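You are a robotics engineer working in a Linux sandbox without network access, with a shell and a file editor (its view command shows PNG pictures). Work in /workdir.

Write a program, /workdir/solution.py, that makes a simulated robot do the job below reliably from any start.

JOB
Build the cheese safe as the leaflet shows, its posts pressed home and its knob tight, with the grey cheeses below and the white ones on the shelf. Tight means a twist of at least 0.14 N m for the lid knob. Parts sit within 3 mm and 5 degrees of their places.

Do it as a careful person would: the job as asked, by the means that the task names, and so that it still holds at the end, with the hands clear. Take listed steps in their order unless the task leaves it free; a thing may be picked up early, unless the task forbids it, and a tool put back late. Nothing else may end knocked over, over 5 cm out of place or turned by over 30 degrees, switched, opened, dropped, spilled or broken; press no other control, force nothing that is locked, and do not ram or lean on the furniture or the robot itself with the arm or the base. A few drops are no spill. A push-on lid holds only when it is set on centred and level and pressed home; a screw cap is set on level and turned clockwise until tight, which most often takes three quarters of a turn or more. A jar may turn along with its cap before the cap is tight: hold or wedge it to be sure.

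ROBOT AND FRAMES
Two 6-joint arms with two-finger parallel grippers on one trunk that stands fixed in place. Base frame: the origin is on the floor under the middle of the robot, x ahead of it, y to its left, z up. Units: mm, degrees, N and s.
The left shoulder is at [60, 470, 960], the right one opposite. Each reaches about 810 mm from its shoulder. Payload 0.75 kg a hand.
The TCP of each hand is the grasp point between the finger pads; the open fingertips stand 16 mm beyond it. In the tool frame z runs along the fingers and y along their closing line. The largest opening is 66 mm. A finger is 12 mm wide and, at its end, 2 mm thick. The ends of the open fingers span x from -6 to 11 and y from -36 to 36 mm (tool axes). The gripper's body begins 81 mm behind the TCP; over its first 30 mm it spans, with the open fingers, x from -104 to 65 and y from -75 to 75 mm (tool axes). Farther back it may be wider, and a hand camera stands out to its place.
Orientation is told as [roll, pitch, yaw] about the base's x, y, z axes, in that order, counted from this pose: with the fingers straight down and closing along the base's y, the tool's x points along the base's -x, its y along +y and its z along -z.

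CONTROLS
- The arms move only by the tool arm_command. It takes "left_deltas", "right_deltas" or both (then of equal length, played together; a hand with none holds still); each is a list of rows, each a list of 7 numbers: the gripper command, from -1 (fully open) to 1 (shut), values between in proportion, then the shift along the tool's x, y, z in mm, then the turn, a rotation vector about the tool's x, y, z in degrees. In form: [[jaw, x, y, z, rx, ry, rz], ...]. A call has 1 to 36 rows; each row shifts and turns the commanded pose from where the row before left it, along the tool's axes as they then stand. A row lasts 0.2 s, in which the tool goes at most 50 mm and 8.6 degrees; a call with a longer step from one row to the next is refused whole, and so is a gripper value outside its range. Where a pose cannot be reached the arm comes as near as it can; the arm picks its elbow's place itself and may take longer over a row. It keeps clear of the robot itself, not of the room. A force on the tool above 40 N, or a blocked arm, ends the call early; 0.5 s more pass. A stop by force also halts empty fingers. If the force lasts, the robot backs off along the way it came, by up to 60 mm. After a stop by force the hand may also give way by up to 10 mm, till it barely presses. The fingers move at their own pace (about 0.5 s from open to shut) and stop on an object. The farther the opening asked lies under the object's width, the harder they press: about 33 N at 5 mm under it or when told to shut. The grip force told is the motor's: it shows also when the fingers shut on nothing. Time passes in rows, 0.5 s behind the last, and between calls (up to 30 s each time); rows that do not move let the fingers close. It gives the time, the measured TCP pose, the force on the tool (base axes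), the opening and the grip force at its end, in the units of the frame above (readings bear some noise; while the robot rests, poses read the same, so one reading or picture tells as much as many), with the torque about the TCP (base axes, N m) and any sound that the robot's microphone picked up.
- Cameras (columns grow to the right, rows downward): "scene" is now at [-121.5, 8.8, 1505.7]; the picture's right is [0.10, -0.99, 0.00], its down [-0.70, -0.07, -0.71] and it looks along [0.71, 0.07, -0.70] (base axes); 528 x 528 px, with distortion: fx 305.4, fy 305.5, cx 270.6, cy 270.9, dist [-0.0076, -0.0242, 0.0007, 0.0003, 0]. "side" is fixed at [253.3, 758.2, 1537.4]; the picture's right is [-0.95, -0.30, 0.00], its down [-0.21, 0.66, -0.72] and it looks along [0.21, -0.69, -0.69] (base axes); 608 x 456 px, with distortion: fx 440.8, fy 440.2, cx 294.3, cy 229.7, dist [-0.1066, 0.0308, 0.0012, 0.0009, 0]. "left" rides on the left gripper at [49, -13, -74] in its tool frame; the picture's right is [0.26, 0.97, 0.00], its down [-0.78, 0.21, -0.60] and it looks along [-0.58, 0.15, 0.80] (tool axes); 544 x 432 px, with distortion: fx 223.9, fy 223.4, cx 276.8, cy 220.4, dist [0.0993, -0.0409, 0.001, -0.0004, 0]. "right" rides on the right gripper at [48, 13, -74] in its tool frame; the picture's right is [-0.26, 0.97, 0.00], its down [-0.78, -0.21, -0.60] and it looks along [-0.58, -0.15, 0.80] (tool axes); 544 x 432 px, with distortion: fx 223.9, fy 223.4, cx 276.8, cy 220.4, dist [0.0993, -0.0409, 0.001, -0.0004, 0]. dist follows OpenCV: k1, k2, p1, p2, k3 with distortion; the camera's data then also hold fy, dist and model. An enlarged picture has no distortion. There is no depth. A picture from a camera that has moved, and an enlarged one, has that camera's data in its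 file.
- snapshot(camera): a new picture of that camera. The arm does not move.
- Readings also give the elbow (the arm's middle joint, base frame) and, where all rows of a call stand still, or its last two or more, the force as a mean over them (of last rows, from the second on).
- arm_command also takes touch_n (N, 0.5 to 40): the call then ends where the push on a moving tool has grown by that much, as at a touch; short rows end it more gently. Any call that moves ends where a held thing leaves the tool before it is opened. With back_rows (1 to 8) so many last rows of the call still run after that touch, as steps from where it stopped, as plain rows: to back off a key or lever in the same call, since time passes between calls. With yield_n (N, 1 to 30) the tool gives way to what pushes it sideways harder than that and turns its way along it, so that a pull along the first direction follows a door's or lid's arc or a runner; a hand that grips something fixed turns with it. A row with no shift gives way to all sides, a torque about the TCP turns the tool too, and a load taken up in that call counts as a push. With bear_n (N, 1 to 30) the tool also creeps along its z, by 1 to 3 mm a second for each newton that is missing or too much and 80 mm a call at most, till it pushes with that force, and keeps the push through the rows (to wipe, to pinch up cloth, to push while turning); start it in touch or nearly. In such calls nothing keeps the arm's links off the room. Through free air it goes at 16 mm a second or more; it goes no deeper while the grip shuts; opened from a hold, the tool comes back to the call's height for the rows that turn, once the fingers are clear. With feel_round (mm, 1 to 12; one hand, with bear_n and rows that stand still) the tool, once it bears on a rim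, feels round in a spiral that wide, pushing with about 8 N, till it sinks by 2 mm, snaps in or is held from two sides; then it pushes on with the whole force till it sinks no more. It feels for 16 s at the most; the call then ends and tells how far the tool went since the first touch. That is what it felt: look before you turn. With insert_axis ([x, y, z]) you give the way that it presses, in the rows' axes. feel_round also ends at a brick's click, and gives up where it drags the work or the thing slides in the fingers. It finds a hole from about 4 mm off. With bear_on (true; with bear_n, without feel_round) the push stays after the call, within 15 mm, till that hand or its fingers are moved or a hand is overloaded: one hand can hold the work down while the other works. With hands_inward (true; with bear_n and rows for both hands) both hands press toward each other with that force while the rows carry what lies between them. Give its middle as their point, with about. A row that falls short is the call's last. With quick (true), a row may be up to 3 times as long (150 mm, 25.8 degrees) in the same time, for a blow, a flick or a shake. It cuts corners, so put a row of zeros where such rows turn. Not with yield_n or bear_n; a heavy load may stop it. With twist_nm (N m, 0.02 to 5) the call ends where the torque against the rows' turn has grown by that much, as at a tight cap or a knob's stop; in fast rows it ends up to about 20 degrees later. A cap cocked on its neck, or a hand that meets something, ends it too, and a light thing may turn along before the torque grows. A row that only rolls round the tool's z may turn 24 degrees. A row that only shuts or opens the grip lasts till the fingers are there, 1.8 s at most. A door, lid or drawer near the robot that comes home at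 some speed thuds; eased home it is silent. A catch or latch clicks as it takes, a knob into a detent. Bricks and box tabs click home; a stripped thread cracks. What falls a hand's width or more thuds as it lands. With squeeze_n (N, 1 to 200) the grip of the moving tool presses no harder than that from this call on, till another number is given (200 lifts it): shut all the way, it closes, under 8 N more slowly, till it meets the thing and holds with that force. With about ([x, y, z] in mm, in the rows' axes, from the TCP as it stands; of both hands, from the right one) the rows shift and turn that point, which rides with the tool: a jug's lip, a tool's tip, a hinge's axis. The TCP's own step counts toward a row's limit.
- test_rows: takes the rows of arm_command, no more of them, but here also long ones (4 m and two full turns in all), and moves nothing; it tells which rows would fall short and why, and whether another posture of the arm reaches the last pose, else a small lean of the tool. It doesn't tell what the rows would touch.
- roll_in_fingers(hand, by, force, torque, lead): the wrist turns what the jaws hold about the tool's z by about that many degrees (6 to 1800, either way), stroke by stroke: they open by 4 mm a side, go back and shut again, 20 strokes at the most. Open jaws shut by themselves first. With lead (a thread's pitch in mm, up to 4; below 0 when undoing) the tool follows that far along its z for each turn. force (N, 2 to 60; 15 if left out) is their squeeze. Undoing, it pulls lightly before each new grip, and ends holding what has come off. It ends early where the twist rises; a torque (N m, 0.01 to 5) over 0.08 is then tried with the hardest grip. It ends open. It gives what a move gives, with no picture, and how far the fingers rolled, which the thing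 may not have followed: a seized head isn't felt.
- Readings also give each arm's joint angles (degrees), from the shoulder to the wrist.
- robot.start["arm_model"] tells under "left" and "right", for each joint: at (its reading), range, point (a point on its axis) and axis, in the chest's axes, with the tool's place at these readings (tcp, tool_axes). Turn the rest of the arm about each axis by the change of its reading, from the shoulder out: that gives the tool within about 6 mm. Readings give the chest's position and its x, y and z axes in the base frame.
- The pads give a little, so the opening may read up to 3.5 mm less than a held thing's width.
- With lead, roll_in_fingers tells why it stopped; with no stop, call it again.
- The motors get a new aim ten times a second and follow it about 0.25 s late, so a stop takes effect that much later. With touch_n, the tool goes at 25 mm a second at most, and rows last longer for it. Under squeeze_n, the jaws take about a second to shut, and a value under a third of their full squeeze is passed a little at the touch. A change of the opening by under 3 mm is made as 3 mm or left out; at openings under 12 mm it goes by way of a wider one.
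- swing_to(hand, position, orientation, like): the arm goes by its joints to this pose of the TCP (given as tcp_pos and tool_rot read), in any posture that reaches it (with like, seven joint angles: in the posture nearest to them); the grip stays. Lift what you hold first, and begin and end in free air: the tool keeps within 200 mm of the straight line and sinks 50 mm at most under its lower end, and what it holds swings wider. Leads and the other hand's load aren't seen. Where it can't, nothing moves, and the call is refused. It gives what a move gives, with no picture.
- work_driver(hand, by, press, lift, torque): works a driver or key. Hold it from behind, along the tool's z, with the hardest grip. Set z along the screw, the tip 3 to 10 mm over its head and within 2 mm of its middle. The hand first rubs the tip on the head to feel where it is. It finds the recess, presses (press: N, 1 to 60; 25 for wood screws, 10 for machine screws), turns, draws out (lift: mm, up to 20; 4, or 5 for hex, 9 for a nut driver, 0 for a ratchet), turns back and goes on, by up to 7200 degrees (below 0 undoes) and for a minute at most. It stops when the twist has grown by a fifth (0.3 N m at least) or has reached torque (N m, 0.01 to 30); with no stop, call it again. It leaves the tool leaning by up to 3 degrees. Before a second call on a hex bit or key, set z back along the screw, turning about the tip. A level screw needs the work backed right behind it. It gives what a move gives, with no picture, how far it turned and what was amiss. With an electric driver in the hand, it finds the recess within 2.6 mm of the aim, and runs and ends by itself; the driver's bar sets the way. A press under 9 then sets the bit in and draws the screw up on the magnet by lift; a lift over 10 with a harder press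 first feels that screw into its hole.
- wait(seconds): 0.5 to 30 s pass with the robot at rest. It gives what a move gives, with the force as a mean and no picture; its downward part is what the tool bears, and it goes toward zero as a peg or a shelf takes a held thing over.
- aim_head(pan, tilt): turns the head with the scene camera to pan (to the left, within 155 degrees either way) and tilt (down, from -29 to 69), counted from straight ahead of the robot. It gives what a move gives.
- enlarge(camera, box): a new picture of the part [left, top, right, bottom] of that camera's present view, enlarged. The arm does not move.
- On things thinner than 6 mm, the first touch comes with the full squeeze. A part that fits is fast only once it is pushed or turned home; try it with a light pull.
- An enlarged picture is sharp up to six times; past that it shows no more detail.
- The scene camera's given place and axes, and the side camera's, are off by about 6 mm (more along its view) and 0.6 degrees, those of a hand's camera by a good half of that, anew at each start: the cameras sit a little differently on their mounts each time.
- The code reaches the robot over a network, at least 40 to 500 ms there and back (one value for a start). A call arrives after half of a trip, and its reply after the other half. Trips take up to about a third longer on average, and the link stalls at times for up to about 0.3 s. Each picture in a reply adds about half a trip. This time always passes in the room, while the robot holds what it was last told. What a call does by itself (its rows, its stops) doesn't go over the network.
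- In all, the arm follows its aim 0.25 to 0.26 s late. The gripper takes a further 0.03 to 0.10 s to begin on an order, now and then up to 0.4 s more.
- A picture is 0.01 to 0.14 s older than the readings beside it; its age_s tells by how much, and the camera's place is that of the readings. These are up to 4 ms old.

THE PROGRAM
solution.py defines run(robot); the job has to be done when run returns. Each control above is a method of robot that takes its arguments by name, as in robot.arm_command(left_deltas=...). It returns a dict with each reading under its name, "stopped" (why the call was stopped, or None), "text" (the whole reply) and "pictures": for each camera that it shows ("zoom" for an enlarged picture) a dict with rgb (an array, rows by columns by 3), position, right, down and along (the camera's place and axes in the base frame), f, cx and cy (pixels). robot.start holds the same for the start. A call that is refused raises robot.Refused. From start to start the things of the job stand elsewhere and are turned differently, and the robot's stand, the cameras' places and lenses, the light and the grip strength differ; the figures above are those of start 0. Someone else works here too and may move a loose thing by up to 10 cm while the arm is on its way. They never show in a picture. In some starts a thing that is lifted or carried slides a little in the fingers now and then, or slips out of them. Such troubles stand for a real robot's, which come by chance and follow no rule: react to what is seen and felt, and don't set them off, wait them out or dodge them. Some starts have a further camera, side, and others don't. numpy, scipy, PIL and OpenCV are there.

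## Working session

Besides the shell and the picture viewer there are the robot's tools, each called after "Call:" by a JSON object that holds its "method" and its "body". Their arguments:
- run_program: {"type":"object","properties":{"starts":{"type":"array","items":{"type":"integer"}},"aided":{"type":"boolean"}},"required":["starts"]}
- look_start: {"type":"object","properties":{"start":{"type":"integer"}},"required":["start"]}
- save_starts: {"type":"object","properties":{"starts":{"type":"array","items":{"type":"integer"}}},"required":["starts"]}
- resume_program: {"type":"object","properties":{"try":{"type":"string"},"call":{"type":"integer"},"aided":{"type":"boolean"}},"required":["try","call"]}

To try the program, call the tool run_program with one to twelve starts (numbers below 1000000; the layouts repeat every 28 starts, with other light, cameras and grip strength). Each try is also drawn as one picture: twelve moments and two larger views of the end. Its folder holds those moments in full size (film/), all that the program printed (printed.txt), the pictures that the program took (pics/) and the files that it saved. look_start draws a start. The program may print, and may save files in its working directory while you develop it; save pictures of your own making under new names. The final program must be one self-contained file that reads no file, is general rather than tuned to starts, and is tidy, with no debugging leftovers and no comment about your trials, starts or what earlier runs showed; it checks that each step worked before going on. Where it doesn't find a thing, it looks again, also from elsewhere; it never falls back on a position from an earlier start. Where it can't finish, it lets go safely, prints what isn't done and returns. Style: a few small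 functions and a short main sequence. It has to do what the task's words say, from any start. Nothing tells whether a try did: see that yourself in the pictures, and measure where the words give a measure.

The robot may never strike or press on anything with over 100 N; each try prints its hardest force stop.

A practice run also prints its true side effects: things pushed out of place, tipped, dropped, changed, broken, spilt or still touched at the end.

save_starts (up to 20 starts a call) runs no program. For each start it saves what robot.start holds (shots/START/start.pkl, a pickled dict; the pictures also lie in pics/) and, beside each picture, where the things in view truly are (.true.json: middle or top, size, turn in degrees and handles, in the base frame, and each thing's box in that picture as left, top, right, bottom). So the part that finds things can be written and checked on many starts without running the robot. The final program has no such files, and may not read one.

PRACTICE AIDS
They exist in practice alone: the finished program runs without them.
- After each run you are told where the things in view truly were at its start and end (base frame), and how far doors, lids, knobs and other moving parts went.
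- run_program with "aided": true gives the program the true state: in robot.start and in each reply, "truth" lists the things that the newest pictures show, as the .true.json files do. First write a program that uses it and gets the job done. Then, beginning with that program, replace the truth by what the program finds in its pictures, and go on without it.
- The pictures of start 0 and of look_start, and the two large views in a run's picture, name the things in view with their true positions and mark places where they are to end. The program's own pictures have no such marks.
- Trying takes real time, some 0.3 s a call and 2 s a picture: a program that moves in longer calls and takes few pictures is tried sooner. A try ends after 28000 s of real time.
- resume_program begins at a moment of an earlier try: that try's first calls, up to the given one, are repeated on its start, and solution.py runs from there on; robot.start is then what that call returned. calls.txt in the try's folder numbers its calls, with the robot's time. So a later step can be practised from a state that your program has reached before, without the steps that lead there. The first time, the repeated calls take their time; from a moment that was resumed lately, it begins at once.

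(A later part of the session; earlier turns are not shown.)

View /tmp/m.png

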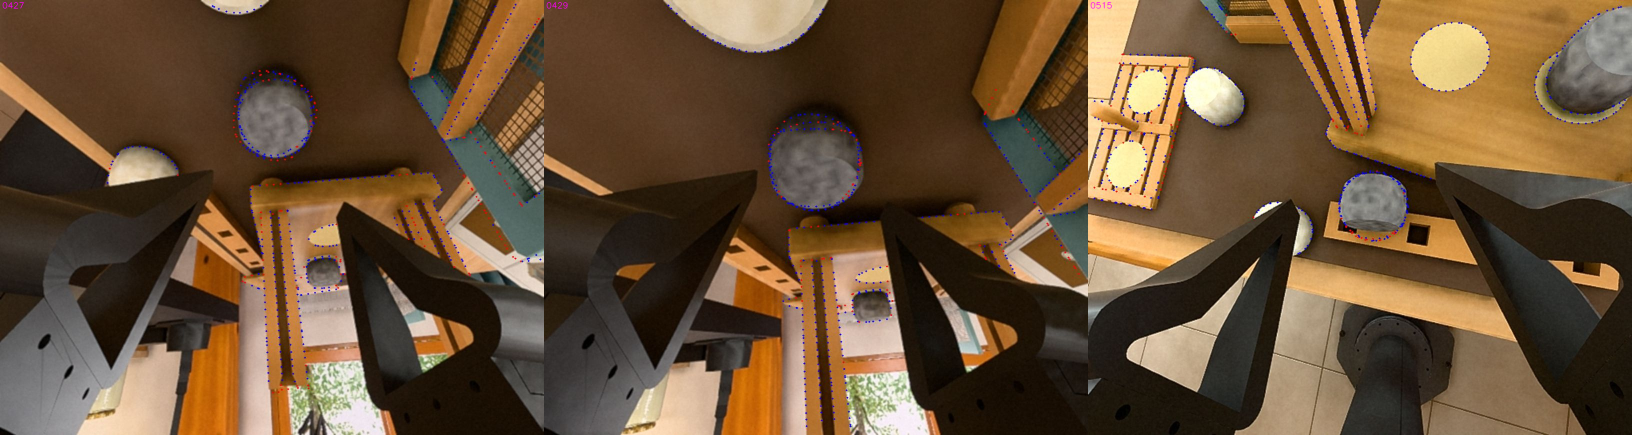

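```bash
cd /workdir && ls && wc -l src/*.py
```

```text
dev
mk.sh
mont.py
old
pano
pics
runs
shots
solution.py
src
start0
   18 src/00_head.py
  200 src/10_geometry.py
   89 src/20_shapes.py
  260 src/30_vision.py
  216 src/40_arm.py
  105 src/50_plan.py
  170 src/60_bench.py
  202 src/65_survey.py
  149 src/70_kinds.py
  373 src/80_skills.py
   56 src/90_main.py
 1838 total
```

```bash
cd /workdir && cat src/00_head.py src/10_geometry.py src/20_shapes.py
```

```text
"""Builds the cheese safe: posts, grey cheeses, end panels, shelf, white cheeses, long panels, lid, knob.

Every part is a known shape. The shapes are fitted to the edges in the cameras' pictures, which gives the
parts' poses and the hands' true poses. Grips and ways are chosen by reach and clearance, and the joints'
sag and friction are learnt as the arms move. Units: mm, degrees, N.
"""
from contextlib import suppress
from itertools import product

import cv2
import numpy as np
from scipy.spatial import ConvexHull
from scipy.spatial.transform import Rotation


class Trouble(Exception):
    """A step did not work."""

# ---------------------------------------------------------------- geometry

def unit(v):
    return v / np.maximum(np.linalg.norm(v, axis=-1, keepdims=True), 1e-9)


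def pose(at=(0, 0, 0), turn=(0, 0, 0)):
    """A 4 x 4 pose from a place and a rotation matrix or a rotation vector in degrees."""
    T = np.eye(4)
    T[:3, :3] = turn if np.ndim(turn) == 2 else cv2.Rodrigues(np.radians(turn))[0]
    T[:3, 3] = at
    return T


def spin(yaw, at=(0, 0, 0)):
    return pose(at, (0, 0, yaw))


def inverse(T):
    return pose(-T[:3, :3].T @ T[:3, 3], T[:3, :3].T)


def step_of(T):
    """The shift and the rotation vector (degrees) of a pose."""
    return np.r_[T[:3, 3], Rotation.from_matrix(T[:3, :3]).as_rotvec(degrees=True)]


def carry(T, points):
    return np.asarray(points, float) @ T[:3, :3].T + T[:3, 3]


def yaw_of(T):
    return np.degrees(np.arctan2(T[1, 0], T[0, 0]))


def lean_of(T):
    return np.degrees(np.arccos(np.clip(T[2, 2], -1, 1)))


def wrap(angle, period=360):
    return (angle + period / 2) % period - period / 2


def box(xs, ys, zs):
    return np.array(list(product(xs, ys, zs)), float)


def ring(radius, z, x=0, y=0, count=48):
    a = np.linspace(0, 2 * np.pi, count, endpoint=False)
    return np.c_[x + radius * np.cos(a), y + radius * np.sin(a), np.full(count, float(z))]


def lathe(*profile):
    return np.vstack([ring(radius, z) for radius, z in profile])


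def rounded(xs, ys, zs, radius):
    ball = unit(box(*[(-1, -.4, 0, .4, 1)] * 3))
    ball = ball[np.abs(box(*[(-1, -.4, 0, .4, 1)] * 3)).max(1) == 1]
    core = box(*[(lo + radius, hi - radius) for lo, hi in (xs, ys, zs)])
    return (core[:, None] + radius * ball).reshape(-1, 3)


def taper(one, two):
    """The corners of a block between two rectangles, each given by its ranges in x and y and its z."""
    return np.stack([box(xs, ys, [z]) for xs, ys, z in (one, two)], 1).reshape(8, 3)


def skin(corners, gap=11):
    """Points spread over the faces of a block with eight corners."""
    corners = corners.reshape(2, 2, 2, 3)
    counts = [int(np.linalg.norm(np.diff(corners, axis=k), axis=-1).max() / gap) + 2 for k in range(3)]
    share = box(*[np.linspace(0, 1, count) for count in counts])
    share = share[(share % 1 == 0).any(1)]
    return np.einsum('ni,nj,nk,ijkd->nd', *np.stack([1 - share.T, share.T], 2), corners)


def strew(a, b, gap):
    """Points along the segments a-b, with the segments' directions."""
    count = np.ceil(np.linalg.norm(b - a, axis=1) / gap).astype(int)
    which = np.repeat(np.arange(len(a)), count)
    share = (np.arange(len(which)) - np.repeat(np.cumsum(count) - count, count) + .5) / count[which]
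    return a[which] + share[:, None] * (b - a)[which], unit(b - a)[which], which


class Block:
    """A convex piece of a thing."""

    def __init__(self, points):
        self.hull = ConvexHull(points)
        self.points = points[self.hull.vertices]
        self.planes = np.unique(self.hull.equations.round(4), axis=0)
        if len(self.planes) > 40:
            normals = unit(box(*[(-1, 0, 1)] * 3))
            normals = np.vstack([normals[normals.any(1)], ring(1, 0, count=24)])
            self.planes = np.c_[normals, -(self.points @ normals.T).max(0)]
        self.middle = (self.points.min(0) + self.points.max(0)) / 2
        self.radius = np.linalg.norm(self.points - self.middle, axis=1).max()

    def gap(self, points):
        return (points @ self.planes[:, :3].T + self.planes[:, 3]).max(-1)

    def hides(self, eye, points, slack=.15):
        """Which points the block hides from the eye."""
        rays = points - eye
        near = np.linalg.norm(np.cross(unit(rays), self.middle - eye), axis=1) < self.radius
        rate = rays[near] @ self.planes[:, :3].T
        cut = -(self.planes[:, :3] @ eye + self.planes[:, 3] + slack) / np.where(rate == 0, 1e-9, rate)
        enter = np.where(rate < 0, cut, 0).max(1, initial=0)
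        near[near] = enter < np.where(rate >= 0, cut, 1).min(1, initial=1)
        return near

    def creases(self):
        """Points on the sharp edges, their directions and the normals of the two faces."""
        hull = self.hull
        face, corner = np.nonzero(hull.neighbors > np.arange(len(hull.neighbors))[:, None])
        one, two = hull.equations[face, :3], hull.equations[hull.neighbors[face, corner], :3]
        sharp = (one * two).sum(1) < .85
        ends = [hull.points[hull.simplices[face, (corner + k) % 3]][sharp] for k in (1, 2)]
        points, ways, which = strew(*ends, .7)
        return points, ways, one[sharp][which], two[sharp][which]


class Shape:
    """Sharp blocks show their edges, soft ones their outline, plain ones only hide things.

    The solids (ranges in x, y and z, and a radius for the upright edges) are the room that it takes.
    """

    def __init__(self, sharp=(), soft=(), plain=(), drawn=(), solids=()):
        sharp, self.soft, plain = ([Block(b) for b in kind] for kind in (sharp, soft, plain))
        self.shown, self.blocks, self.solids = sharp + self.soft, sharp + self.soft + plain, solids
        self.points = np.vstack([block.points for block in self.blocks])
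        self.bounds = box(*zip(self.points.min(0), self.points.max(0)))
        self.middle = self.bounds.mean(0)
        lines = [strew(loop, np.roll(loop, -1, 0), .7)[:2] for loop in drawn]
        for block in sharp:
            points, ways, one, two = block.creases()
            shut = [self.gap(points + .3 * side) < 0 for side in (one - two, two - one, one + two)]
            real = (shut[0] == shut[1]) & ~shut[2]
            lines.append((points[real], ways[real]))
        self.edges = [np.vstack([line[k] for line in lines] + [np.zeros((0, 3))]) for k in (0, 1)]

    def skins(self):
        """Points spread over each solid."""
        for *ranges, radius in self.solids:
            points = skin(box(*ranges), 14)
            yield np.c_[unit(points[:, :2]) * radius, points[:, 2]] if radius else points

    def gap(self, points):
        return np.min([block.gap(points) for block in self.blocks], axis=0)

    def lines(self, eye):
        """The points and directions of the lines that an eye there sees."""
        seen = ~np.any([b.hides(eye, self.edges[0]) for b in self.blocks], axis=0)
        found = [[part[seen] for part in self.edges]]
        for block in self.soft:
            rays, ahead = block.points - eye, unit(block.middle - eye)
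            if (rays @ ahead).min() > 1:
                flat = (rays / (rays @ ahead)[:, None]) @ np.linalg.svd(ahead[None])[2][1:].T
                loop = block.points[ConvexHull(flat).vertices]
                points, ways, _ = strew(loop, np.roll(loop, -1, 0), .7)
                others = [b for b in self.blocks if b is not block]
                seen = ~np.any([b.hides(eye, points, -.3) for b in others] + [np.zeros(len(points))], axis=0)
                found.append((points[seen], ways[seen]))
        return [np.vstack([line[k] for line in found]) for k in (0, 1)]


class Body:
    """A thing or a frame whose pose counts from its parent's."""

    def __init__(self, name, shape=None, local=np.eye(4), parent=None):
        self.name, self.shape, self.local, self.parent = name, shape, local, parent

    @property
    def pose(self):
        return self.local if self.parent is None else self.parent.pose @ self.local

    @property
    def at(self):
        return self.pose[:3, 3]

    @property
    def centre(self):
        return carry(self.pose, self.shape.middle)

    def line(self):
        """The body and all that it rides on."""
        return [self] + (self.parent.line() if self.parent else [])

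    def put(self, T, parent):
        self.local, self.parent = inverse(parent.pose) @ T, parent

    def rates(self):
        """Its shift and turn, in its own axes, for a step in each of its six unknowns."""
        return np.eye(6)

    def nudge(self, step):
        self.local = self.local @ pose(step[:3], step[3:])

# ---------------------------------------------------------------- the kit and the gripper

POST_HIGH, TENON, HIGH, POST_X, POST_Y, DISC_Y = 130, 16, 128, 65, 95, 45
BASE_HIGH, FOOT, LEDGE_HIGH, SHELF_THICK, LID_UNDER, LID_TOP, STUD = 42, 14, 68.6, 4.6, 8, 16.6, 10
CORNERS = box((POST_X, -POST_X), (POST_Y, -POST_Y), [0])
STAND, ROW = ((-16, 16), (-110, 110), (0, TENON)), (-90, -30, 30, 90)
STUD_BLOCK = lathe((3.5, LID_TOP), (3.5, 26))


def base_shape():
    holes = [corner + 7.3 * np.array([[1, 1, 0], [-1, 1, 0], [-1, -1, 0], [1, -1, 0]]) for corner in CORNERS]
    return Shape(soft=[rounded((-85, 85), (-115, 115), (-25, 0), 3)],
                 drawn=holes + [ring(28, 0, y=y) for y in (-DISC_Y, DISC_Y)],
                 solids=[((-85, 85), (-115, 115), (-BASE_HIGH, 0), 0)])


def post_blocks():
    horn = np.vstack([box((3.5, 12), (3.5, 12), (0, POST_HIGH - 6)), box((6, 12), (6, 12), [POST_HIGH])])
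    return [carry(spin(yaw), horn) for yaw in (0, 90, 180, 270)] + [box((-6, 6), (-6, 6), (0, POST_HIGH - .2))]


def post_shape():
    tenon = (-7, 7), (-7, 7), (-TENON, 0)
    return Shape(sharp=post_blocks() + [box(*tenon)], solids=[((-12, 12), (-12, 12), (0, POST_HIGH), 0), (*tenon, 0)])


def row_shape():
    return Shape(sharp=[block + (0, y, TENON) for block, y in product(post_blocks(), ROW)] + [box(*STAND)],
                 solids=[(*STAND[:2], (0, TENON + POST_HIGH), 0)])


def panel_shape(half, *ledges):
    inner = half - 17
    stile = np.vstack([box((-3, 3), (inner, half - 3), (0, HIGH)), box((-3, 3), (inner, half), (3, HIGH - 3))])
    rails = [box((-3, 3), (-inner, inner), zs) for zs in ((0, 17), (HIGH - 17, HIGH))]
    return Shape(sharp=[stile, stile * (1, -1, 1)] + rails + [box(*ledge) for ledge in ledges],
                 plain=[box((-.3, .3), (-inner, inner), (17, HIGH - 17))],
                 solids=[(*ranges, 0) for ranges in (((-3, 3), (-half, half), (0, HIGH)), *ledges)])


def shelf_shape():
    slats = [box((-90.5, 90.5), (y - 8.2, y + 8.2), (0, 4)) for y in range(-42, 43, 21)]
    battens = [box((x - 6, x + 6), (-50.5, 50.5), (4, 7)) for x in (-84, 0, 84)]
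    return Shape(sharp=slats + battens, soft=[lathe((6, 7), (6, 23)), lathe((6, 22), (9, 26), (9, 38), (6, 42))],
                 plain=[lathe((28, 4), (28, SHELF_THICK)) + (x, 0, 0) for x in (-DISC_Y, DISC_Y)],
                 drawn=[ring(28, SHELF_THICK, x=x) for x in (-DISC_Y, DISC_Y)],
                 solids=[((-90.5, 90.5), (-50.5, 50.5), (0, 6), 0), ((-9, 9), (-9, 9), (0, 42), 9)])


def lid_shape():
    return Shape(soft=[rounded((-85, 85), (-115, 115), (LID_UNDER, LID_TOP), 1.6), STUD_BLOCK],
                 solids=[((-85, 85), (-115, 115), (LID_UNDER, LID_TOP - 3), 0)])


def round_shape(*profiles, drawn=()):
    radius, high = np.vstack(profiles).max(0)
    return Shape(soft=[lathe(*profile) for profile in profiles], drawn=drawn,
                 solids=[((-radius, radius), (-radius, radius), (0, high), radius)])


def holder_shape(*ranges):
    return Shape(plain=[box(*ranges)], solids=[(*ranges, 0)])


CHEESE = round_shape([(20.3, 0), (23, 3), (24.5, 12), (24.5, 20), (23, 29), (20.3, 32)])
SHAPES = {
    'base': base_shape(), 'post': post_shape(), 'row of posts': row_shape(), 'shelf': shelf_shape(), 'lid': lid_shape(),
    'end panel': panel_shape(58, ((-12.5, -3), (-45, 45), (LEDGE_HIGH - 8, LEDGE_HIGH))), 'long panel': panel_shape(88),
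    'grey cheese': CHEESE, 'white cheese': CHEESE,
    'knob': round_shape([(10, 0), (10, 11)], [(12.3, 14.3), (17, 19.7), (17, 29.7), (12, 36)]),
    'stud': Shape(soft=[STUD_BLOCK]), 'rack': holder_shape((-11, 11), (-40, 40), (0, 21)), 'stand': holder_shape(*STAND),
    'table': holder_shape((300, 1200), (-1000, 1000), (-60, 0))}

WIDEST, TIP = 66, 15.7
FINGER = [taper(((-2, 8.1), (0, 1.5), TIP), ((-20.4, 18), (5.25, 23.9), -35)),
          taper(((-20.4, 18), (5.25, 23.9), -35), ((-28, 30), (6, 29), -56)), box((-26, 28), (6, 24), (-81, -56))]
PALM = [box((-28, 28), (-75, 75), (-104, -80)), box((-58, 28), (-21, 21), (-136, -104)),
        taper(((-104, -60), (-31, 31), -96), ((-100, -56), (-31, 31), -132))]
GRIPPER = Shape(plain=PALM + [lathe((36, -220), (36, -136))],
                solids=[((-104, 66), (-35, 35), (-220, -72), 0), ((-30, 30), (-75, 75), (-104, TIP), 0)])
LIMB = Shape(plain=[lathe((40, 0), (40, 300))], solids=[((-40, 40), (-40, 40), (0, 300), 40)])
FINGER_SKIN = np.vstack([skin(block, 10) for block in FINGER])
PALM_SKIN = np.vstack([skin(block, 14) for block in PALM + [box((44, 66), (-23, 23), (-95, -72))]])


def finger_shape(side):
    blocks = [block * (1, side, 1) for block in FINGER]
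    return Shape(soft=blocks[:1], plain=blocks[1:])
```

```bash
cd /workdir && cat src/30_vision.py src/40_arm.py
```

```text
# ---------------------------------------------------------------- fitting shapes to pictures

BINS = 12


def picture_pose(picture):
    left, _, right = np.linalg.svd(np.c_[picture['right'], picture['down'], picture['along']])
    return pose(picture['position'], left @ right)


class Camera(Body):
    def __init__(self, name, picture, local, parent):
        super().__init__(name, None, local, parent)
        self.f, self.axis = picture['f'], np.array([picture['cx'], picture['cy']])
        self.size = np.array(picture['rgb'].shape[1::-1])

    def project(self, points):
        """The points' pixels, and the points in the camera's frame."""
        p = carry(inverse(self.pose), points)
        return self.axis + self.f * p[:, :2] / np.maximum(p[:, 2:], 1e-3), p

    def shoot(self, robot, points, most):
        """A picture without distortion, enlarged up to most times on the points."""
        pixels = np.clip(self.project(points)[0], 0, self.size) if points is not None else np.outer((0, 1), self.size)
        half = self.size / 2 * np.clip((1.1 * np.ptp(pixels, axis=0) / self.size).max(), 1 / most, 1)
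        middle = np.clip((pixels.min(0) + pixels.max(0)) / 2, half, self.size - half)
        return robot.enlarge(camera=self.name, box=np.r_[middle - half, middle + half].tolist())['pictures']['zoom']


class View(Camera):
    """A picture without distortion, and the edges in it."""

    def __init__(self, picture, camera):
        super().__init__(camera.name, picture, np.eye(4), camera)
        self.rgb = picture['rgb']
        smooth = cv2.GaussianBlur(self.rgb.astype(np.float32), (0, 0), 1.1)
        self.gx, self.gy = (cv2.Sobel(smooth, -1, *d, scale=1 / 8) for d in ((1, 0), (0, 1)))
        self.faint = max(1.2, 2.5 * np.percentile(np.linalg.norm(self.gx, axis=2), 45))
        self.distances, self.maps = None, {}

    def may_show(self, body):
        pixels, p = self.project(carry(body.pose, body.shape.bounds))
        return p[:, 2].max() > 0 and (pixels.max(0) > 0).all() and (pixels.min(0) < self.size).all()

    def flow(self, points):
        """How each point's pixel moves with the point."""
        p = self.project(points)[1]
        lens = np.zeros((len(p), 2, 3))
        lens[:, 0, 0] = lens[:, 1, 1] = 1
        lens[:, :, 2] = -p[:, :2] / p[:, 2:]
        return self.f / p[:, 2, None, None] * lens @ self.pose[:3, :3].T

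    def edge_distances(self):
        """For each edge direction, how many quarter pixels each pixel lies from such an edge."""
        xx, xy, yy = ((a * b).sum(2) for a, b in ((self.gx, self.gx), (self.gx, self.gy), (self.gy, self.gy)))
        angle, power = np.arctan2(2 * xy, xx - yy) / 2, np.sqrt(xx + yy)
        gx, gy = (np.int16(40 * power * way(angle)) for way in (np.cos, np.sin))
        edge = cv2.Canny(gx, gy, 40 * self.faint, 70 * self.faint, L2gradient=True) > 0
        bare = (np.uint8(~edge | (np.abs(wrap(angle * BINS / np.pi - k, BINS)) >= 1)) for k in range(BINS))
        return [cv2.convertScaleAbs(cv2.distanceTransform(mask, cv2.DIST_L2, 3), alpha=4) for mask in bare]

    def nearness(self, reach, normals, at):
        """How much nearer than usual these pixels lie to edges with these normals."""
        if reach not in self.maps:
            self.distances = self.distances or self.edge_distances()
            curve, size = np.float32(100 * np.exp(-(np.arange(256) / 4 / reach) ** 2 / 2)), (8 * reach + 9,) * 2
            self.maps[reach] = np.pad([np.int8(np.rint(curve[d] - .8 * cv2.blur(curve[d], size))) for d in self.distances],
                                      ((0, 0), (1, 1), (1, 1)))
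        bins = np.round(np.arctan2(normals[:, 1:], normals[:, :1]) * BINS / np.pi).astype(int) % BINS
        return self.maps[reach][(bins, *self.cells(at))] / np.float32(100)

    def cells(self, at):
        """The rows and columns of these pixels in a map with a margin of one."""
        return tuple(np.clip(at[:, k] + 1.5, 0, self.size[k] + 1).astype(np.int32) for k in (1, 0))

    def tints(self, colour, taken):
        """How well each pixel that is not taken lies within these ranges of L, a and b, and its lightness."""
        lab = cv2.cvtColor(cv2.blur(self.rgb / np.float32(255), (3, 3)), cv2.COLOR_RGB2Lab)
        miss = sum(((lab[..., k] - np.clip(lab[..., k], *colour[k])) / width) ** 2 for k, width in enumerate((8, 2.5, 4)))
        return np.pad(cv2.blur(np.exp(-miss / 2), (3, 3)) * ~taken, 1), np.pad(lab[..., 0], 1)

    def crossings(self, pixels, normals, reach):
        """The offsets and strengths of the edges that lie along each pixel's normal."""
        along = np.c_[-normals[:, 1], normals[:, 0]]
        offsets = np.arange(-reach - 1, reach + 2)
        across = aside = 0
        for side in (-2, 0, 2):
            at = np.float32((pixels + side * along)[:, None] + offsets[:, None] * normals[:, None])
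            gx, gy = (cv2.remap(g, at, None, cv2.INTER_LINEAR) for g in (self.gx, self.gy))
            across = across + (gx * normals[:, 0, None, None] + gy * normals[:, 1, None, None]) / 3
            aside = aside + np.abs(gx * along[:, 0, None, None] + gy * along[:, 1, None, None]) / 3
        across, aside = np.linalg.norm(across, axis=2), np.linalg.norm(aside, axis=2)
        a, b, c = across[:, :-2], across[:, 1:-1], across[:, 2:]
        clear = (b - 2 * aside[:, 1:-1]) / self.faint
        strength = np.where((b > a) & (b >= c), np.clip(clear, 0, 5) / 5, 0)
        return offsets[1:-1] + np.clip((a - c) / np.minimum(2 * (a + c - 2 * b), -1e-6), -1, 1), strength


def hidden(eye, points, bodies):
    out = np.zeros(len(points), bool)
    for body in bodies:
        back = inverse(body.pose)
        own_eye, own = carry(back, eye), carry(back, points)
        for block in body.shape.blocks:
            out |= block.hides(own_eye, own)
    return out


class Marks:
    """The points on a body's lines that a view should show."""

    def __init__(self, view, body, bodies, gap=7, most=220):
        self.view, self.body = view, body
        own, ways = body.shape.lines(carry(inverse(body.pose), view.at))
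        pixels, p = view.project(carry(body.pose, own))
        keep = np.nonzero((p[:, 2] > 15) & ((pixels > 6) & (pixels < view.size - 7)).all(1))[0]
        keep = keep[np.sort(np.unique(pixels[keep] // gap @ [1, 1000], return_index=True)[1])]
        keep = keep[np.linspace(0, len(keep) - 1, min(len(keep), 3 * most)).astype(int)]
        keep = keep[~hidden(view.at, carry(body.pose, own[keep]), [b for b in bodies if b is not body and view.may_show(b)])]
        keep = keep[np.linspace(0, len(keep) - 1, min(len(keep), most)).astype(int)]
        self.own, self.ways = own[keep], ways[keep]

    def linear(self, free):
        """Pixels, edge normals, and the pixels' rates with the free bodies' shifts and turns."""
        points = carry(self.body.pose, self.own)
        flow = self.view.flow(points)
        way = unit(np.einsum('nij,nj->ni', flow, self.ways @ self.body.pose[:3, :3].T))
        rates = np.zeros((len(points), 2, 6 * len(free)))
        for k, body in enumerate(free):
            sign = (body in self.body.line()) - (body in self.view.line())
            if sign:
                axes = body.pose[:3, :3]
                turns = np.cross(axes.T, (points - body.at)[:, None]).transpose(0, 2, 1)
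                rates[:, :, 6 * k:6 * k + 6] = sign * np.concatenate([flow @ axes, flow @ np.radians(turns)], 2)
        return self.view.project(points)[0], np.c_[-way[:, 1], way[:, 0]], rates


class Belief:
    """The joint uncertainty of all poses: what a picture tells of some bodies corrects the others too."""

    def __init__(self):
        self.bodies, self.cover = [], np.zeros((0, 0))

    def rows(self, body):
        if body not in self.bodies:
            self.bodies.append(body)
            self.cover = np.pad(self.cover, (0, 6))
        return 6 * self.bodies.index(body) + np.arange(6)

    def doubt(self, body, spread, keep=1., frame=None):
        """Keeps that share of the body's error, and adds a new one, along and about the axes of the frame."""
        rows, T = self.rows(body), np.eye(4) if frame is None else inverse(body.pose) @ frame
        root = np.kron(np.eye(2), T[:3, :3])
        root[:3, 3:] = np.radians(np.cross(T[:3, 3], T[:3, :3].T).T)
        self.cover[rows] *= keep
        self.cover[:, rows] *= keep
        self.cover[np.ix_(rows, rows)] += (root * np.square(spread)) @ root.T

    def rates(self, bodies):
        out = np.zeros((6 * len(bodies), len(self.cover)))
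        for k, body in enumerate(bodies):
            out[6 * k:6 * k + 6, self.rows(body)] = body.rates()
        return out

    def learn(self, fit):
        fit.undo()
        gain = np.linalg.solve(fit.prior, self.rates(fit.free) @ self.cover).T
        for body, step in zip(self.bodies, (gain @ fit.shift).reshape(-1, 6)):
            body.nudge(step)
        self.cover = self.cover - gain @ (fit.prior - fit.cover) @ gain.T
        self.cover = (self.cover + self.cover.T) / 2


class Fit:
    """Moves bodies, as far as the belief allows, till the seen ones' lines lie on the views' edges."""

    def __init__(self, views, seen, bodies, belief):
        self.views, self.seen, self.bodies = views, seen, bodies
        self.mark()
        moving = {body for m in self.marks for body in set(m.body.line()) ^ set(m.view.line())}
        self.free = [body for body in belief.bodies if body in moving]
        self.start = [body.local for body in self.free]
        rates = belief.rates(self.free)
        self.prior = rates @ belief.cover @ rates.T + 1e-5 * np.eye(len(rates))
        self.cover, self.shift, self.met = self.prior, np.zeros(len(self.prior)), {}
        self.random = np.random.default_rng(0)

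    def mark(self):
        marks = [Marks(view, body, self.bodies) for view in self.views for body in self.seen if view.may_show(body)]
        self.marks = [m for m in marks if len(m.own) > 3]

    def move_to(self, shift):
        self.shift = shift
        for body, start, step in zip(self.free, self.start, shift.reshape(-1, 6)):
            body.local = start @ pose(step[:3], step[3:])

    def search(self, tries=2000):
        """Finds the rough poses: a cloud of guesses along the six least known ways is drawn together."""
        if not self.marks:
            return self
        linear = [[part[::1 + len(m.own) // 70] for part in m.linear(self.free)] for m in self.marks]
        root = np.linalg.cholesky(self.prior)
        flow = np.concatenate([rates for *_, rates in linear]) @ root
        power, ways = np.linalg.eigh(np.einsum('nij,nik->jk', flow, flow) / len(flow))
        power, ways = power[-6:], root @ ways[:, -6:]
        cloud = self.random.normal(size=(tries, 6)) * self.random.uniform(.5, 1.5, (tries, 1))
        cloud[0] = 0
        for k, reach in enumerate([r for r in (12, 8, 5) if r < np.sqrt(power.sum()) / 2] + [3, 3, 2, 2]):
            score = -(cloud ** 2).sum(1) / 6
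            for m, (pixels, normals, rates) in zip(self.marks, linear):
                at = np.float32(rates @ ways) @ np.float32(cloud.T) + np.float32(pixels[:, :, None])
                score += m.view.nearness(reach, normals, at).sum(0)
            best = cloud[np.argsort(-score)[:tries // 60]]
            jitter = self.random.uniform(.3, 1.5, (tries, 1)) / np.sqrt(power / (.6 * reach) ** 2 + 2 + k)
            cloud = best[self.random.integers(len(best), size=tries)] + jitter * self.random.normal(size=cloud.shape)
            cloud[:len(best)] = best
        self.move_to(ways @ best[0])
        self.mark()
        return self

    def polish(self, reaches=(5, 3, 2, 1.3)):
        """Settles the poses on the edges, and notes how well each body's lines are met."""
        weight = np.linalg.inv(self.prior)
        for reach in reaches if self.marks else ():
            found, span = [], int(2.5 * reach) + 2
            for m in self.marks:
                pixels, normals, rates = m.linear(self.free)
                found.append((np.einsum('ni,nij->nj', normals, rates), *m.view.crossings(pixels, normals, span)))
            rates, offsets, strength = (np.vstack(part) for part in zip(*found))
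            step = np.zeros(len(weight))
            for _ in range(6):
                miss = offsets - (rates @ step)[:, None]
                likely = strength * np.exp(-(miss / reach) ** 2 / 2)
                share = likely / (.08 + likely.sum(1, keepdims=True))
                firm = rates.T @ (rates * share.sum(1)[:, None]) / 4 + weight
                step += np.linalg.solve(firm, rates.T @ (share * miss).sum(1) / 4 - weight @ (self.shift + step))
            self.cover = np.linalg.inv(firm)
            self.move_to(self.shift + step)
            hits = np.split(likely.max(1) > .12, np.cumsum([len(m.own) for m in self.marks])[:-1])
            self.met = dict(zip(self.marks, hits))
        return self

    def count(self, body=None, view=None):
        """How many marks of a body or a view there are, and what share of them lies on an edge."""
        hits = [h for m, h in self.met.items() if body in (None, m.body) and view in (None, m.view)]
        total = sum(map(len, hits))
        return total, sum(h.sum() for h in hits) / max(total, 1)

    def shows(self, body, least):
        """Whether that share of the body's lines is met, and some of those along each of its axes."""
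        count, share = self.count(body)
        if count < 8 or share < least:
            return False
        hits, axes = np.hstack([(h, np.abs(m.ways).argmax(1)) for m, h in self.met.items() if m.body is body])
        return all(hits[axes == k].mean() > .15 for k in range(3) if (axes == k).sum() > max(20, count / 8))

    def undo(self):
        for body, start in zip(self.free, self.start):
            body.local = start

# ---------------------------------------------------------------- the arms

DOWN = np.diag([-1., 1, -1])
UPPER, CRANK, FOREARM, HAND = 305.9, 11.31, 300., 199.7
LIMITS = np.array([[-175, 175], [-104, 70], [2, 178], [-175, 175], [4, 126], [-175, 175]])
SAG = np.array([0, .15, .14, .55, .3, 0])               # degrees per N m of the arm's own weight
SOFT = np.array([.5, .17, .17, 1., .6, 1.])             # degrees per N m of a push
FRICTION = np.array([.22, .38, .42, .15, .1, .12])      # degrees that a joint trails its command
SLACK = np.array([2, 2, 2, .5, .5, .5])                 # the part of a hand's error that changes with posture


def about(axis, degrees):
    c, s = np.cos(np.radians(degrees)), np.sin(np.radians(degrees))
    return np.array([[c, 0, s], [0, 1, 0], [-s, 0, c]] if axis == 1 else [[c, -s, 0], [s, c, 0], [0, 0, 1]])


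def apart(one, two):
    """How far two poses lie apart, a degree counting as 3 mm."""
    return np.linalg.norm(step_of(inverse(one) @ two) * (1, 1, 1, 3, 3, 3))


def between(one, two, count):
    """So many poses on the straight way from one to two."""
    step = step_of(inverse(one) @ two)
    return [one @ pose(*np.split(step * k / count, 2)) for k in range(1, count + 1)]


def read_pose(reading, side):
    turn = Rotation.from_euler('xyz', reading[side + '_tool_rot'], degrees=True)
    return pose(reading[side + '_tcp_pos'], turn.as_matrix() @ DOWN)


class Chain:
    """An arm's joints: waist, shoulder, elbow, forearm roll, wrist pitch, wrist roll."""

    def __init__(self, shoulder):
        self.shoulder, self.sign = np.array(shoulder, float), -np.sign(shoulder[1])

    def links(self, q):
        """The tool's pose, a point on each joint's axis, and the axes."""
        waist = about(2, self.sign * q[0])
        fore = waist @ about(1, q[1] + q[2])
        elbow = self.shoulder + UPPER * (waist @ about(1, q[1] + CRANK))[:, 2]
        wrist = elbow + FOREARM * fore[:, 2]
        rolled = fore @ about(2, self.sign * q[3])
        tool = rolled @ about(1, q[4]) @ about(2, self.sign * q[5])
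        axes = [(0, 0, self.sign), waist[:, 1], waist[:, 1], self.sign * fore[:, 2], rolled[:, 1], self.sign * tool[:, 2]]
        points = [self.shoulder, self.shoulder, elbow, wrist, wrist, wrist]
        return pose(wrist + HAND * tool[:, 2], tool), np.array(points), np.array(axes)

    def tool(self, q):
        return self.links(q)[0]

    def rates(self, q):
        """The tool's shift and turn (base axes) for a degree of each joint."""
        tool, points, axes = self.links(q)
        return np.vstack([np.radians(np.cross(axes, tool[:3, 3] - points)).T, axes.T])

    def weight(self, q):
        """The torque (N m) of the arm's own weight about each joint."""
        tool, points, axes = self.links(q)
        masses = ((points[1] + points[2]) / 2, 8, 2), ((points[2] + points[3]) / 2, 9, 4), (carry(tool, (0, 0, -100)), 9, 6)
        return sum((np.cross(at - points, (0, 0, -newton / 1000)) * axes).sum(1) * (np.arange(6) < carriers)
                   for at, newton, carriers in masses)

    def spare(self, tool):
        """How much farther the wrist could reach."""
        return UPPER + FOREARM - np.linalg.norm(carry(tool, (0, 0, -HAND)) - self.shoulder)

    def joints(self, tool, like=None):
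        """The joint angles for a tool pose (or as near as the arm reaches), with the wrist posed like that."""
        x, y, z = carry(tool, (0, 0, -HAND)) - self.shoulder
        far = np.sqrt(x * x + y * y + z * z)
        bend = np.arccos(np.clip((far ** 2 - UPPER ** 2 - FOREARM ** 2) / (2 * UPPER * FOREARM), -1, 1))
        lift = np.degrees(np.arccos(z / far) - np.arcsin(FOREARM * np.sin(bend) / far))
        waist, bend = np.degrees([np.arctan2(y, x), bend])
        R = (about(2, waist) @ about(1, lift + bend)).T @ tool[:3, :3]
        roll, pitch, twist = np.degrees(np.arctan2([R[1, 2], np.hypot(*R[:2, 2]), R[2, 1]], [R[0, 2], R[2, 2], -R[2, 0]]))
        both = [np.array([self.sign * waist, lift - CRANK, bend + CRANK, wrap(self.sign * roll + k), pitch * s,
                          wrap(self.sign * twist + k)]) for k, s in ((0, 1), (180, -1))]
        return both[0] if like is None else min(both, key=lambda q: np.abs(q - like).sum())


class Arm(Body):
    """An arm whose joints read wrong by unknown offsets; its hand rides on it with some slack."""

    def __init__(self, robot, side, belief):
        super().__init__(side)
        self.robot, self.belief, self.chain = robot, belief, Chain((60, 470 if side == 'left' else -470, 960))
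        self.hand = Body('hand', GRIPPER, parent=self)
        self.fingers = [Body('finger', finger_shape(sign), parent=self.hand) for sign in (1, -1)]
        picture = robot.start['pictures'][side]
        self.camera = Camera(side, picture, inverse(read_pose(robot.start, side)) @ picture_pose(picture), self.hand)
        self.mount, self.jaw, self.heard = self.camera.local, WIDEST, ''
        self.other = self.load = self.command = self.q = None
        self.offsets, self.way, self.moved, self.trim = np.zeros(6), np.zeros(6), np.zeros(6), np.zeros((3, 6))
        self.read(robot.start)
        self.seen_from = self.local
        belief.doubt(self, (1.5, .3, .3, 3.5, 1.6, 1.3))
        belief.doubt(self.hand, SLACK)
        belief.doubt(self.camera, (3, 3, 4, .4, .4, .4))

    @property
    def joints(self):
        return self.chain.joints(self.hand.pose, self.q)

    @property
    def parts(self):
        _, points, axes = self.chain.links(self.q + self.offsets)
        ways = unit(np.diff(points[1:4], axis=0))
        limbs = [pose(at, np.c_[np.cross(axes[1], way), axes[1], way]) for at, way in zip(points[1:], ways)]
        return [self.hand, *self.fingers] + [Body('limb', LIMB, T) for T in limbs]

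    @property
    def pinch(self):
        return self.hand.pose @ pose((3, 0, 6))

    def rates(self):
        return np.vstack([self.local[:3, :3].T @ part for part in np.split(self.chain.rates(self.q + self.offsets), 2)])

    def nudge(self, step):
        self.offsets = self.offsets + step
        self.local = self.chain.tool(self.q + self.offsets)

    def stand_at(self, tool):
        self.q = self.chain.joints(tool, self.q)
        self.nudge(0)

    def read(self, reply):
        self.q = np.delete(reply[self.name + '_joint angles'], 2)
        self.stand_at(read_pose(reply, self.name))
        self.opening, self.twist = reply[self.name + '_opening'], reply[self.name + '_torque'][2]
        self.heard += reply.get('heard') or ''
        for finger, sign in zip(self.fingers, (1, -1)):
            finger.local = pose((0, sign * self.opening / 2, 0))

    def view(self, points=None, most=2.5):
        """A picture from the hand's camera. What was known of the slack fades with the way since the last one."""
        picture = self.camera.shoot(self.robot, points, most)
        self.stand_at(picture_pose(picture) @ inverse(self.mount))
        keep = np.exp(-(apart(self.seen_from, self.local) / 170) ** 2 / 2 - .01)
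        self.hand.local, self.seen_from = pose(*np.split(keep * step_of(self.hand.local), 2)), self.local
        self.belief.doubt(self.hand, SLACK * np.sqrt(1 - keep ** 2), keep)
        return View(picture, self.camera)

    def lag(self, q, way):
        """How far the command has to lead joints that move that way."""
        weight = self.chain.weight(q)
        friction = FRICTION + .3 * SAG * np.abs(weight) * (0, 1, 0, 0, 0, 0)
        return way * friction - SAG * weight + self.trim[np.sign(way).astype(int), np.arange(6)]

    def sync(self, command=None):
        """Tells the commanded pose outright, as rows only change it; by default, the one that leaves the arm at rest."""
        self.command = self.chain.tool(self.q + self.lag(self.q, 0 * self.way)) if command is None else command
        angles = Rotation.from_matrix(self.command[:3, :3] @ DOWN).as_euler('xyz', degrees=True)
        with suppress(self.robot.Refused):
            self.read(self.robot.swing_to(hand=self.name, position=self.command[:3, 3].tolist(),
                                          orientation=angles.tolist(), like=np.insert(self.q, 2, 0).tolist()))

    def commands(self, path, push=(0, 0, 0)):
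        """The commanded poses that lead the true hand along the path while it pushes with that force."""
        at, self.moved, out = self.q, np.zeros(6), []
        for T in path:
            q = self.chain.joints(T @ inverse(self.hand.local), at + self.offsets) - self.offsets
            torque = np.degrees(self.chain.rates(q + self.offsets)[:3].T @ push) / 1000
            moves = np.abs(q - at) > .03
            way = np.where(moves, np.sign(q - at), self.way)
            if not out and (way != self.way).any():
                out.append(self.chain.tool(at + self.lag(at, way) + SOFT * torque))
            self.moved = np.where(way == self.way, self.moved, 0) + np.abs(q - at) * moves
            at, self.way = np.where(moves, q, at), way
            out.append(self.chain.tool(at + self.lag(at, way) + SOFT * torque))
        return out

    def row(self, goal):
        step, self.command = step_of(inverse(self.command) @ goal), goal
        return [1 - 2 * self.jaw / WIDEST, *step.tolist()]

    def follow(self, path, push=(0, 0, 0), free=True):
        """Moves along the path. After a move through free air, the joints' lag is learnt."""
        drive({self: self.commands(path, push)})
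        if free:
            miss = self.chain.joints(self.command, self.q) - self.q - self.lag(self.q, self.way)
            self.trim[self.way.astype(int), np.arange(6)] += .4 * np.clip(miss, -.4, .4) * (self.moved > .1)

    def glide(self, goal, gap=12, **how):
        self.follow(between(self.hand.pose, goal, int(apart(self.hand.pose, goal) / gap) + 1), **how)

    def settle(self, goal, point=(0, 0, 0), within=.7, upright=.8):
        """Goes to the goal, and corrects till that point of the tool is there; a miss in height counts less."""
        for _ in range(4):
            self.glide(goal)
            if np.linalg.norm((carry(self.hand.pose, point) - carry(goal, point)) * (1, 1, upright)) < within:
                break

    def grip(self, opening, **how):
        self.jaw = opening
        drive({self: [self.command] * 2}, **how)


def drive(commands, **how):
    """Sends the arms through their commanded poses, together."""
    rows = {arm: [] for arm in commands}
    for goals in zip(*commands.values()):
        count = int(max(apart(arm.command, goal) for arm, goal in zip(commands, goals)) / 25) + 1
        for arm, goal in zip(commands, goals):
            rows[arm] += [arm.row(T) for T in between(arm.command, goal, count)]
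    for k in range(0, len(rows[arm]), 36):
        reply = arm.robot.arm_command(**{a.name + '_deltas': r[k:k + 36] for a, r in rows.items()}, **how)
        for each in (arm, arm.other):
            each.read(reply)
        if reply['stopped'] or 'out of reach' in reply['text']:
            for each in (arm, arm.other):
                each.sync()
            raise Trouble(reply['stopped'] or 'the arm fell short')
```

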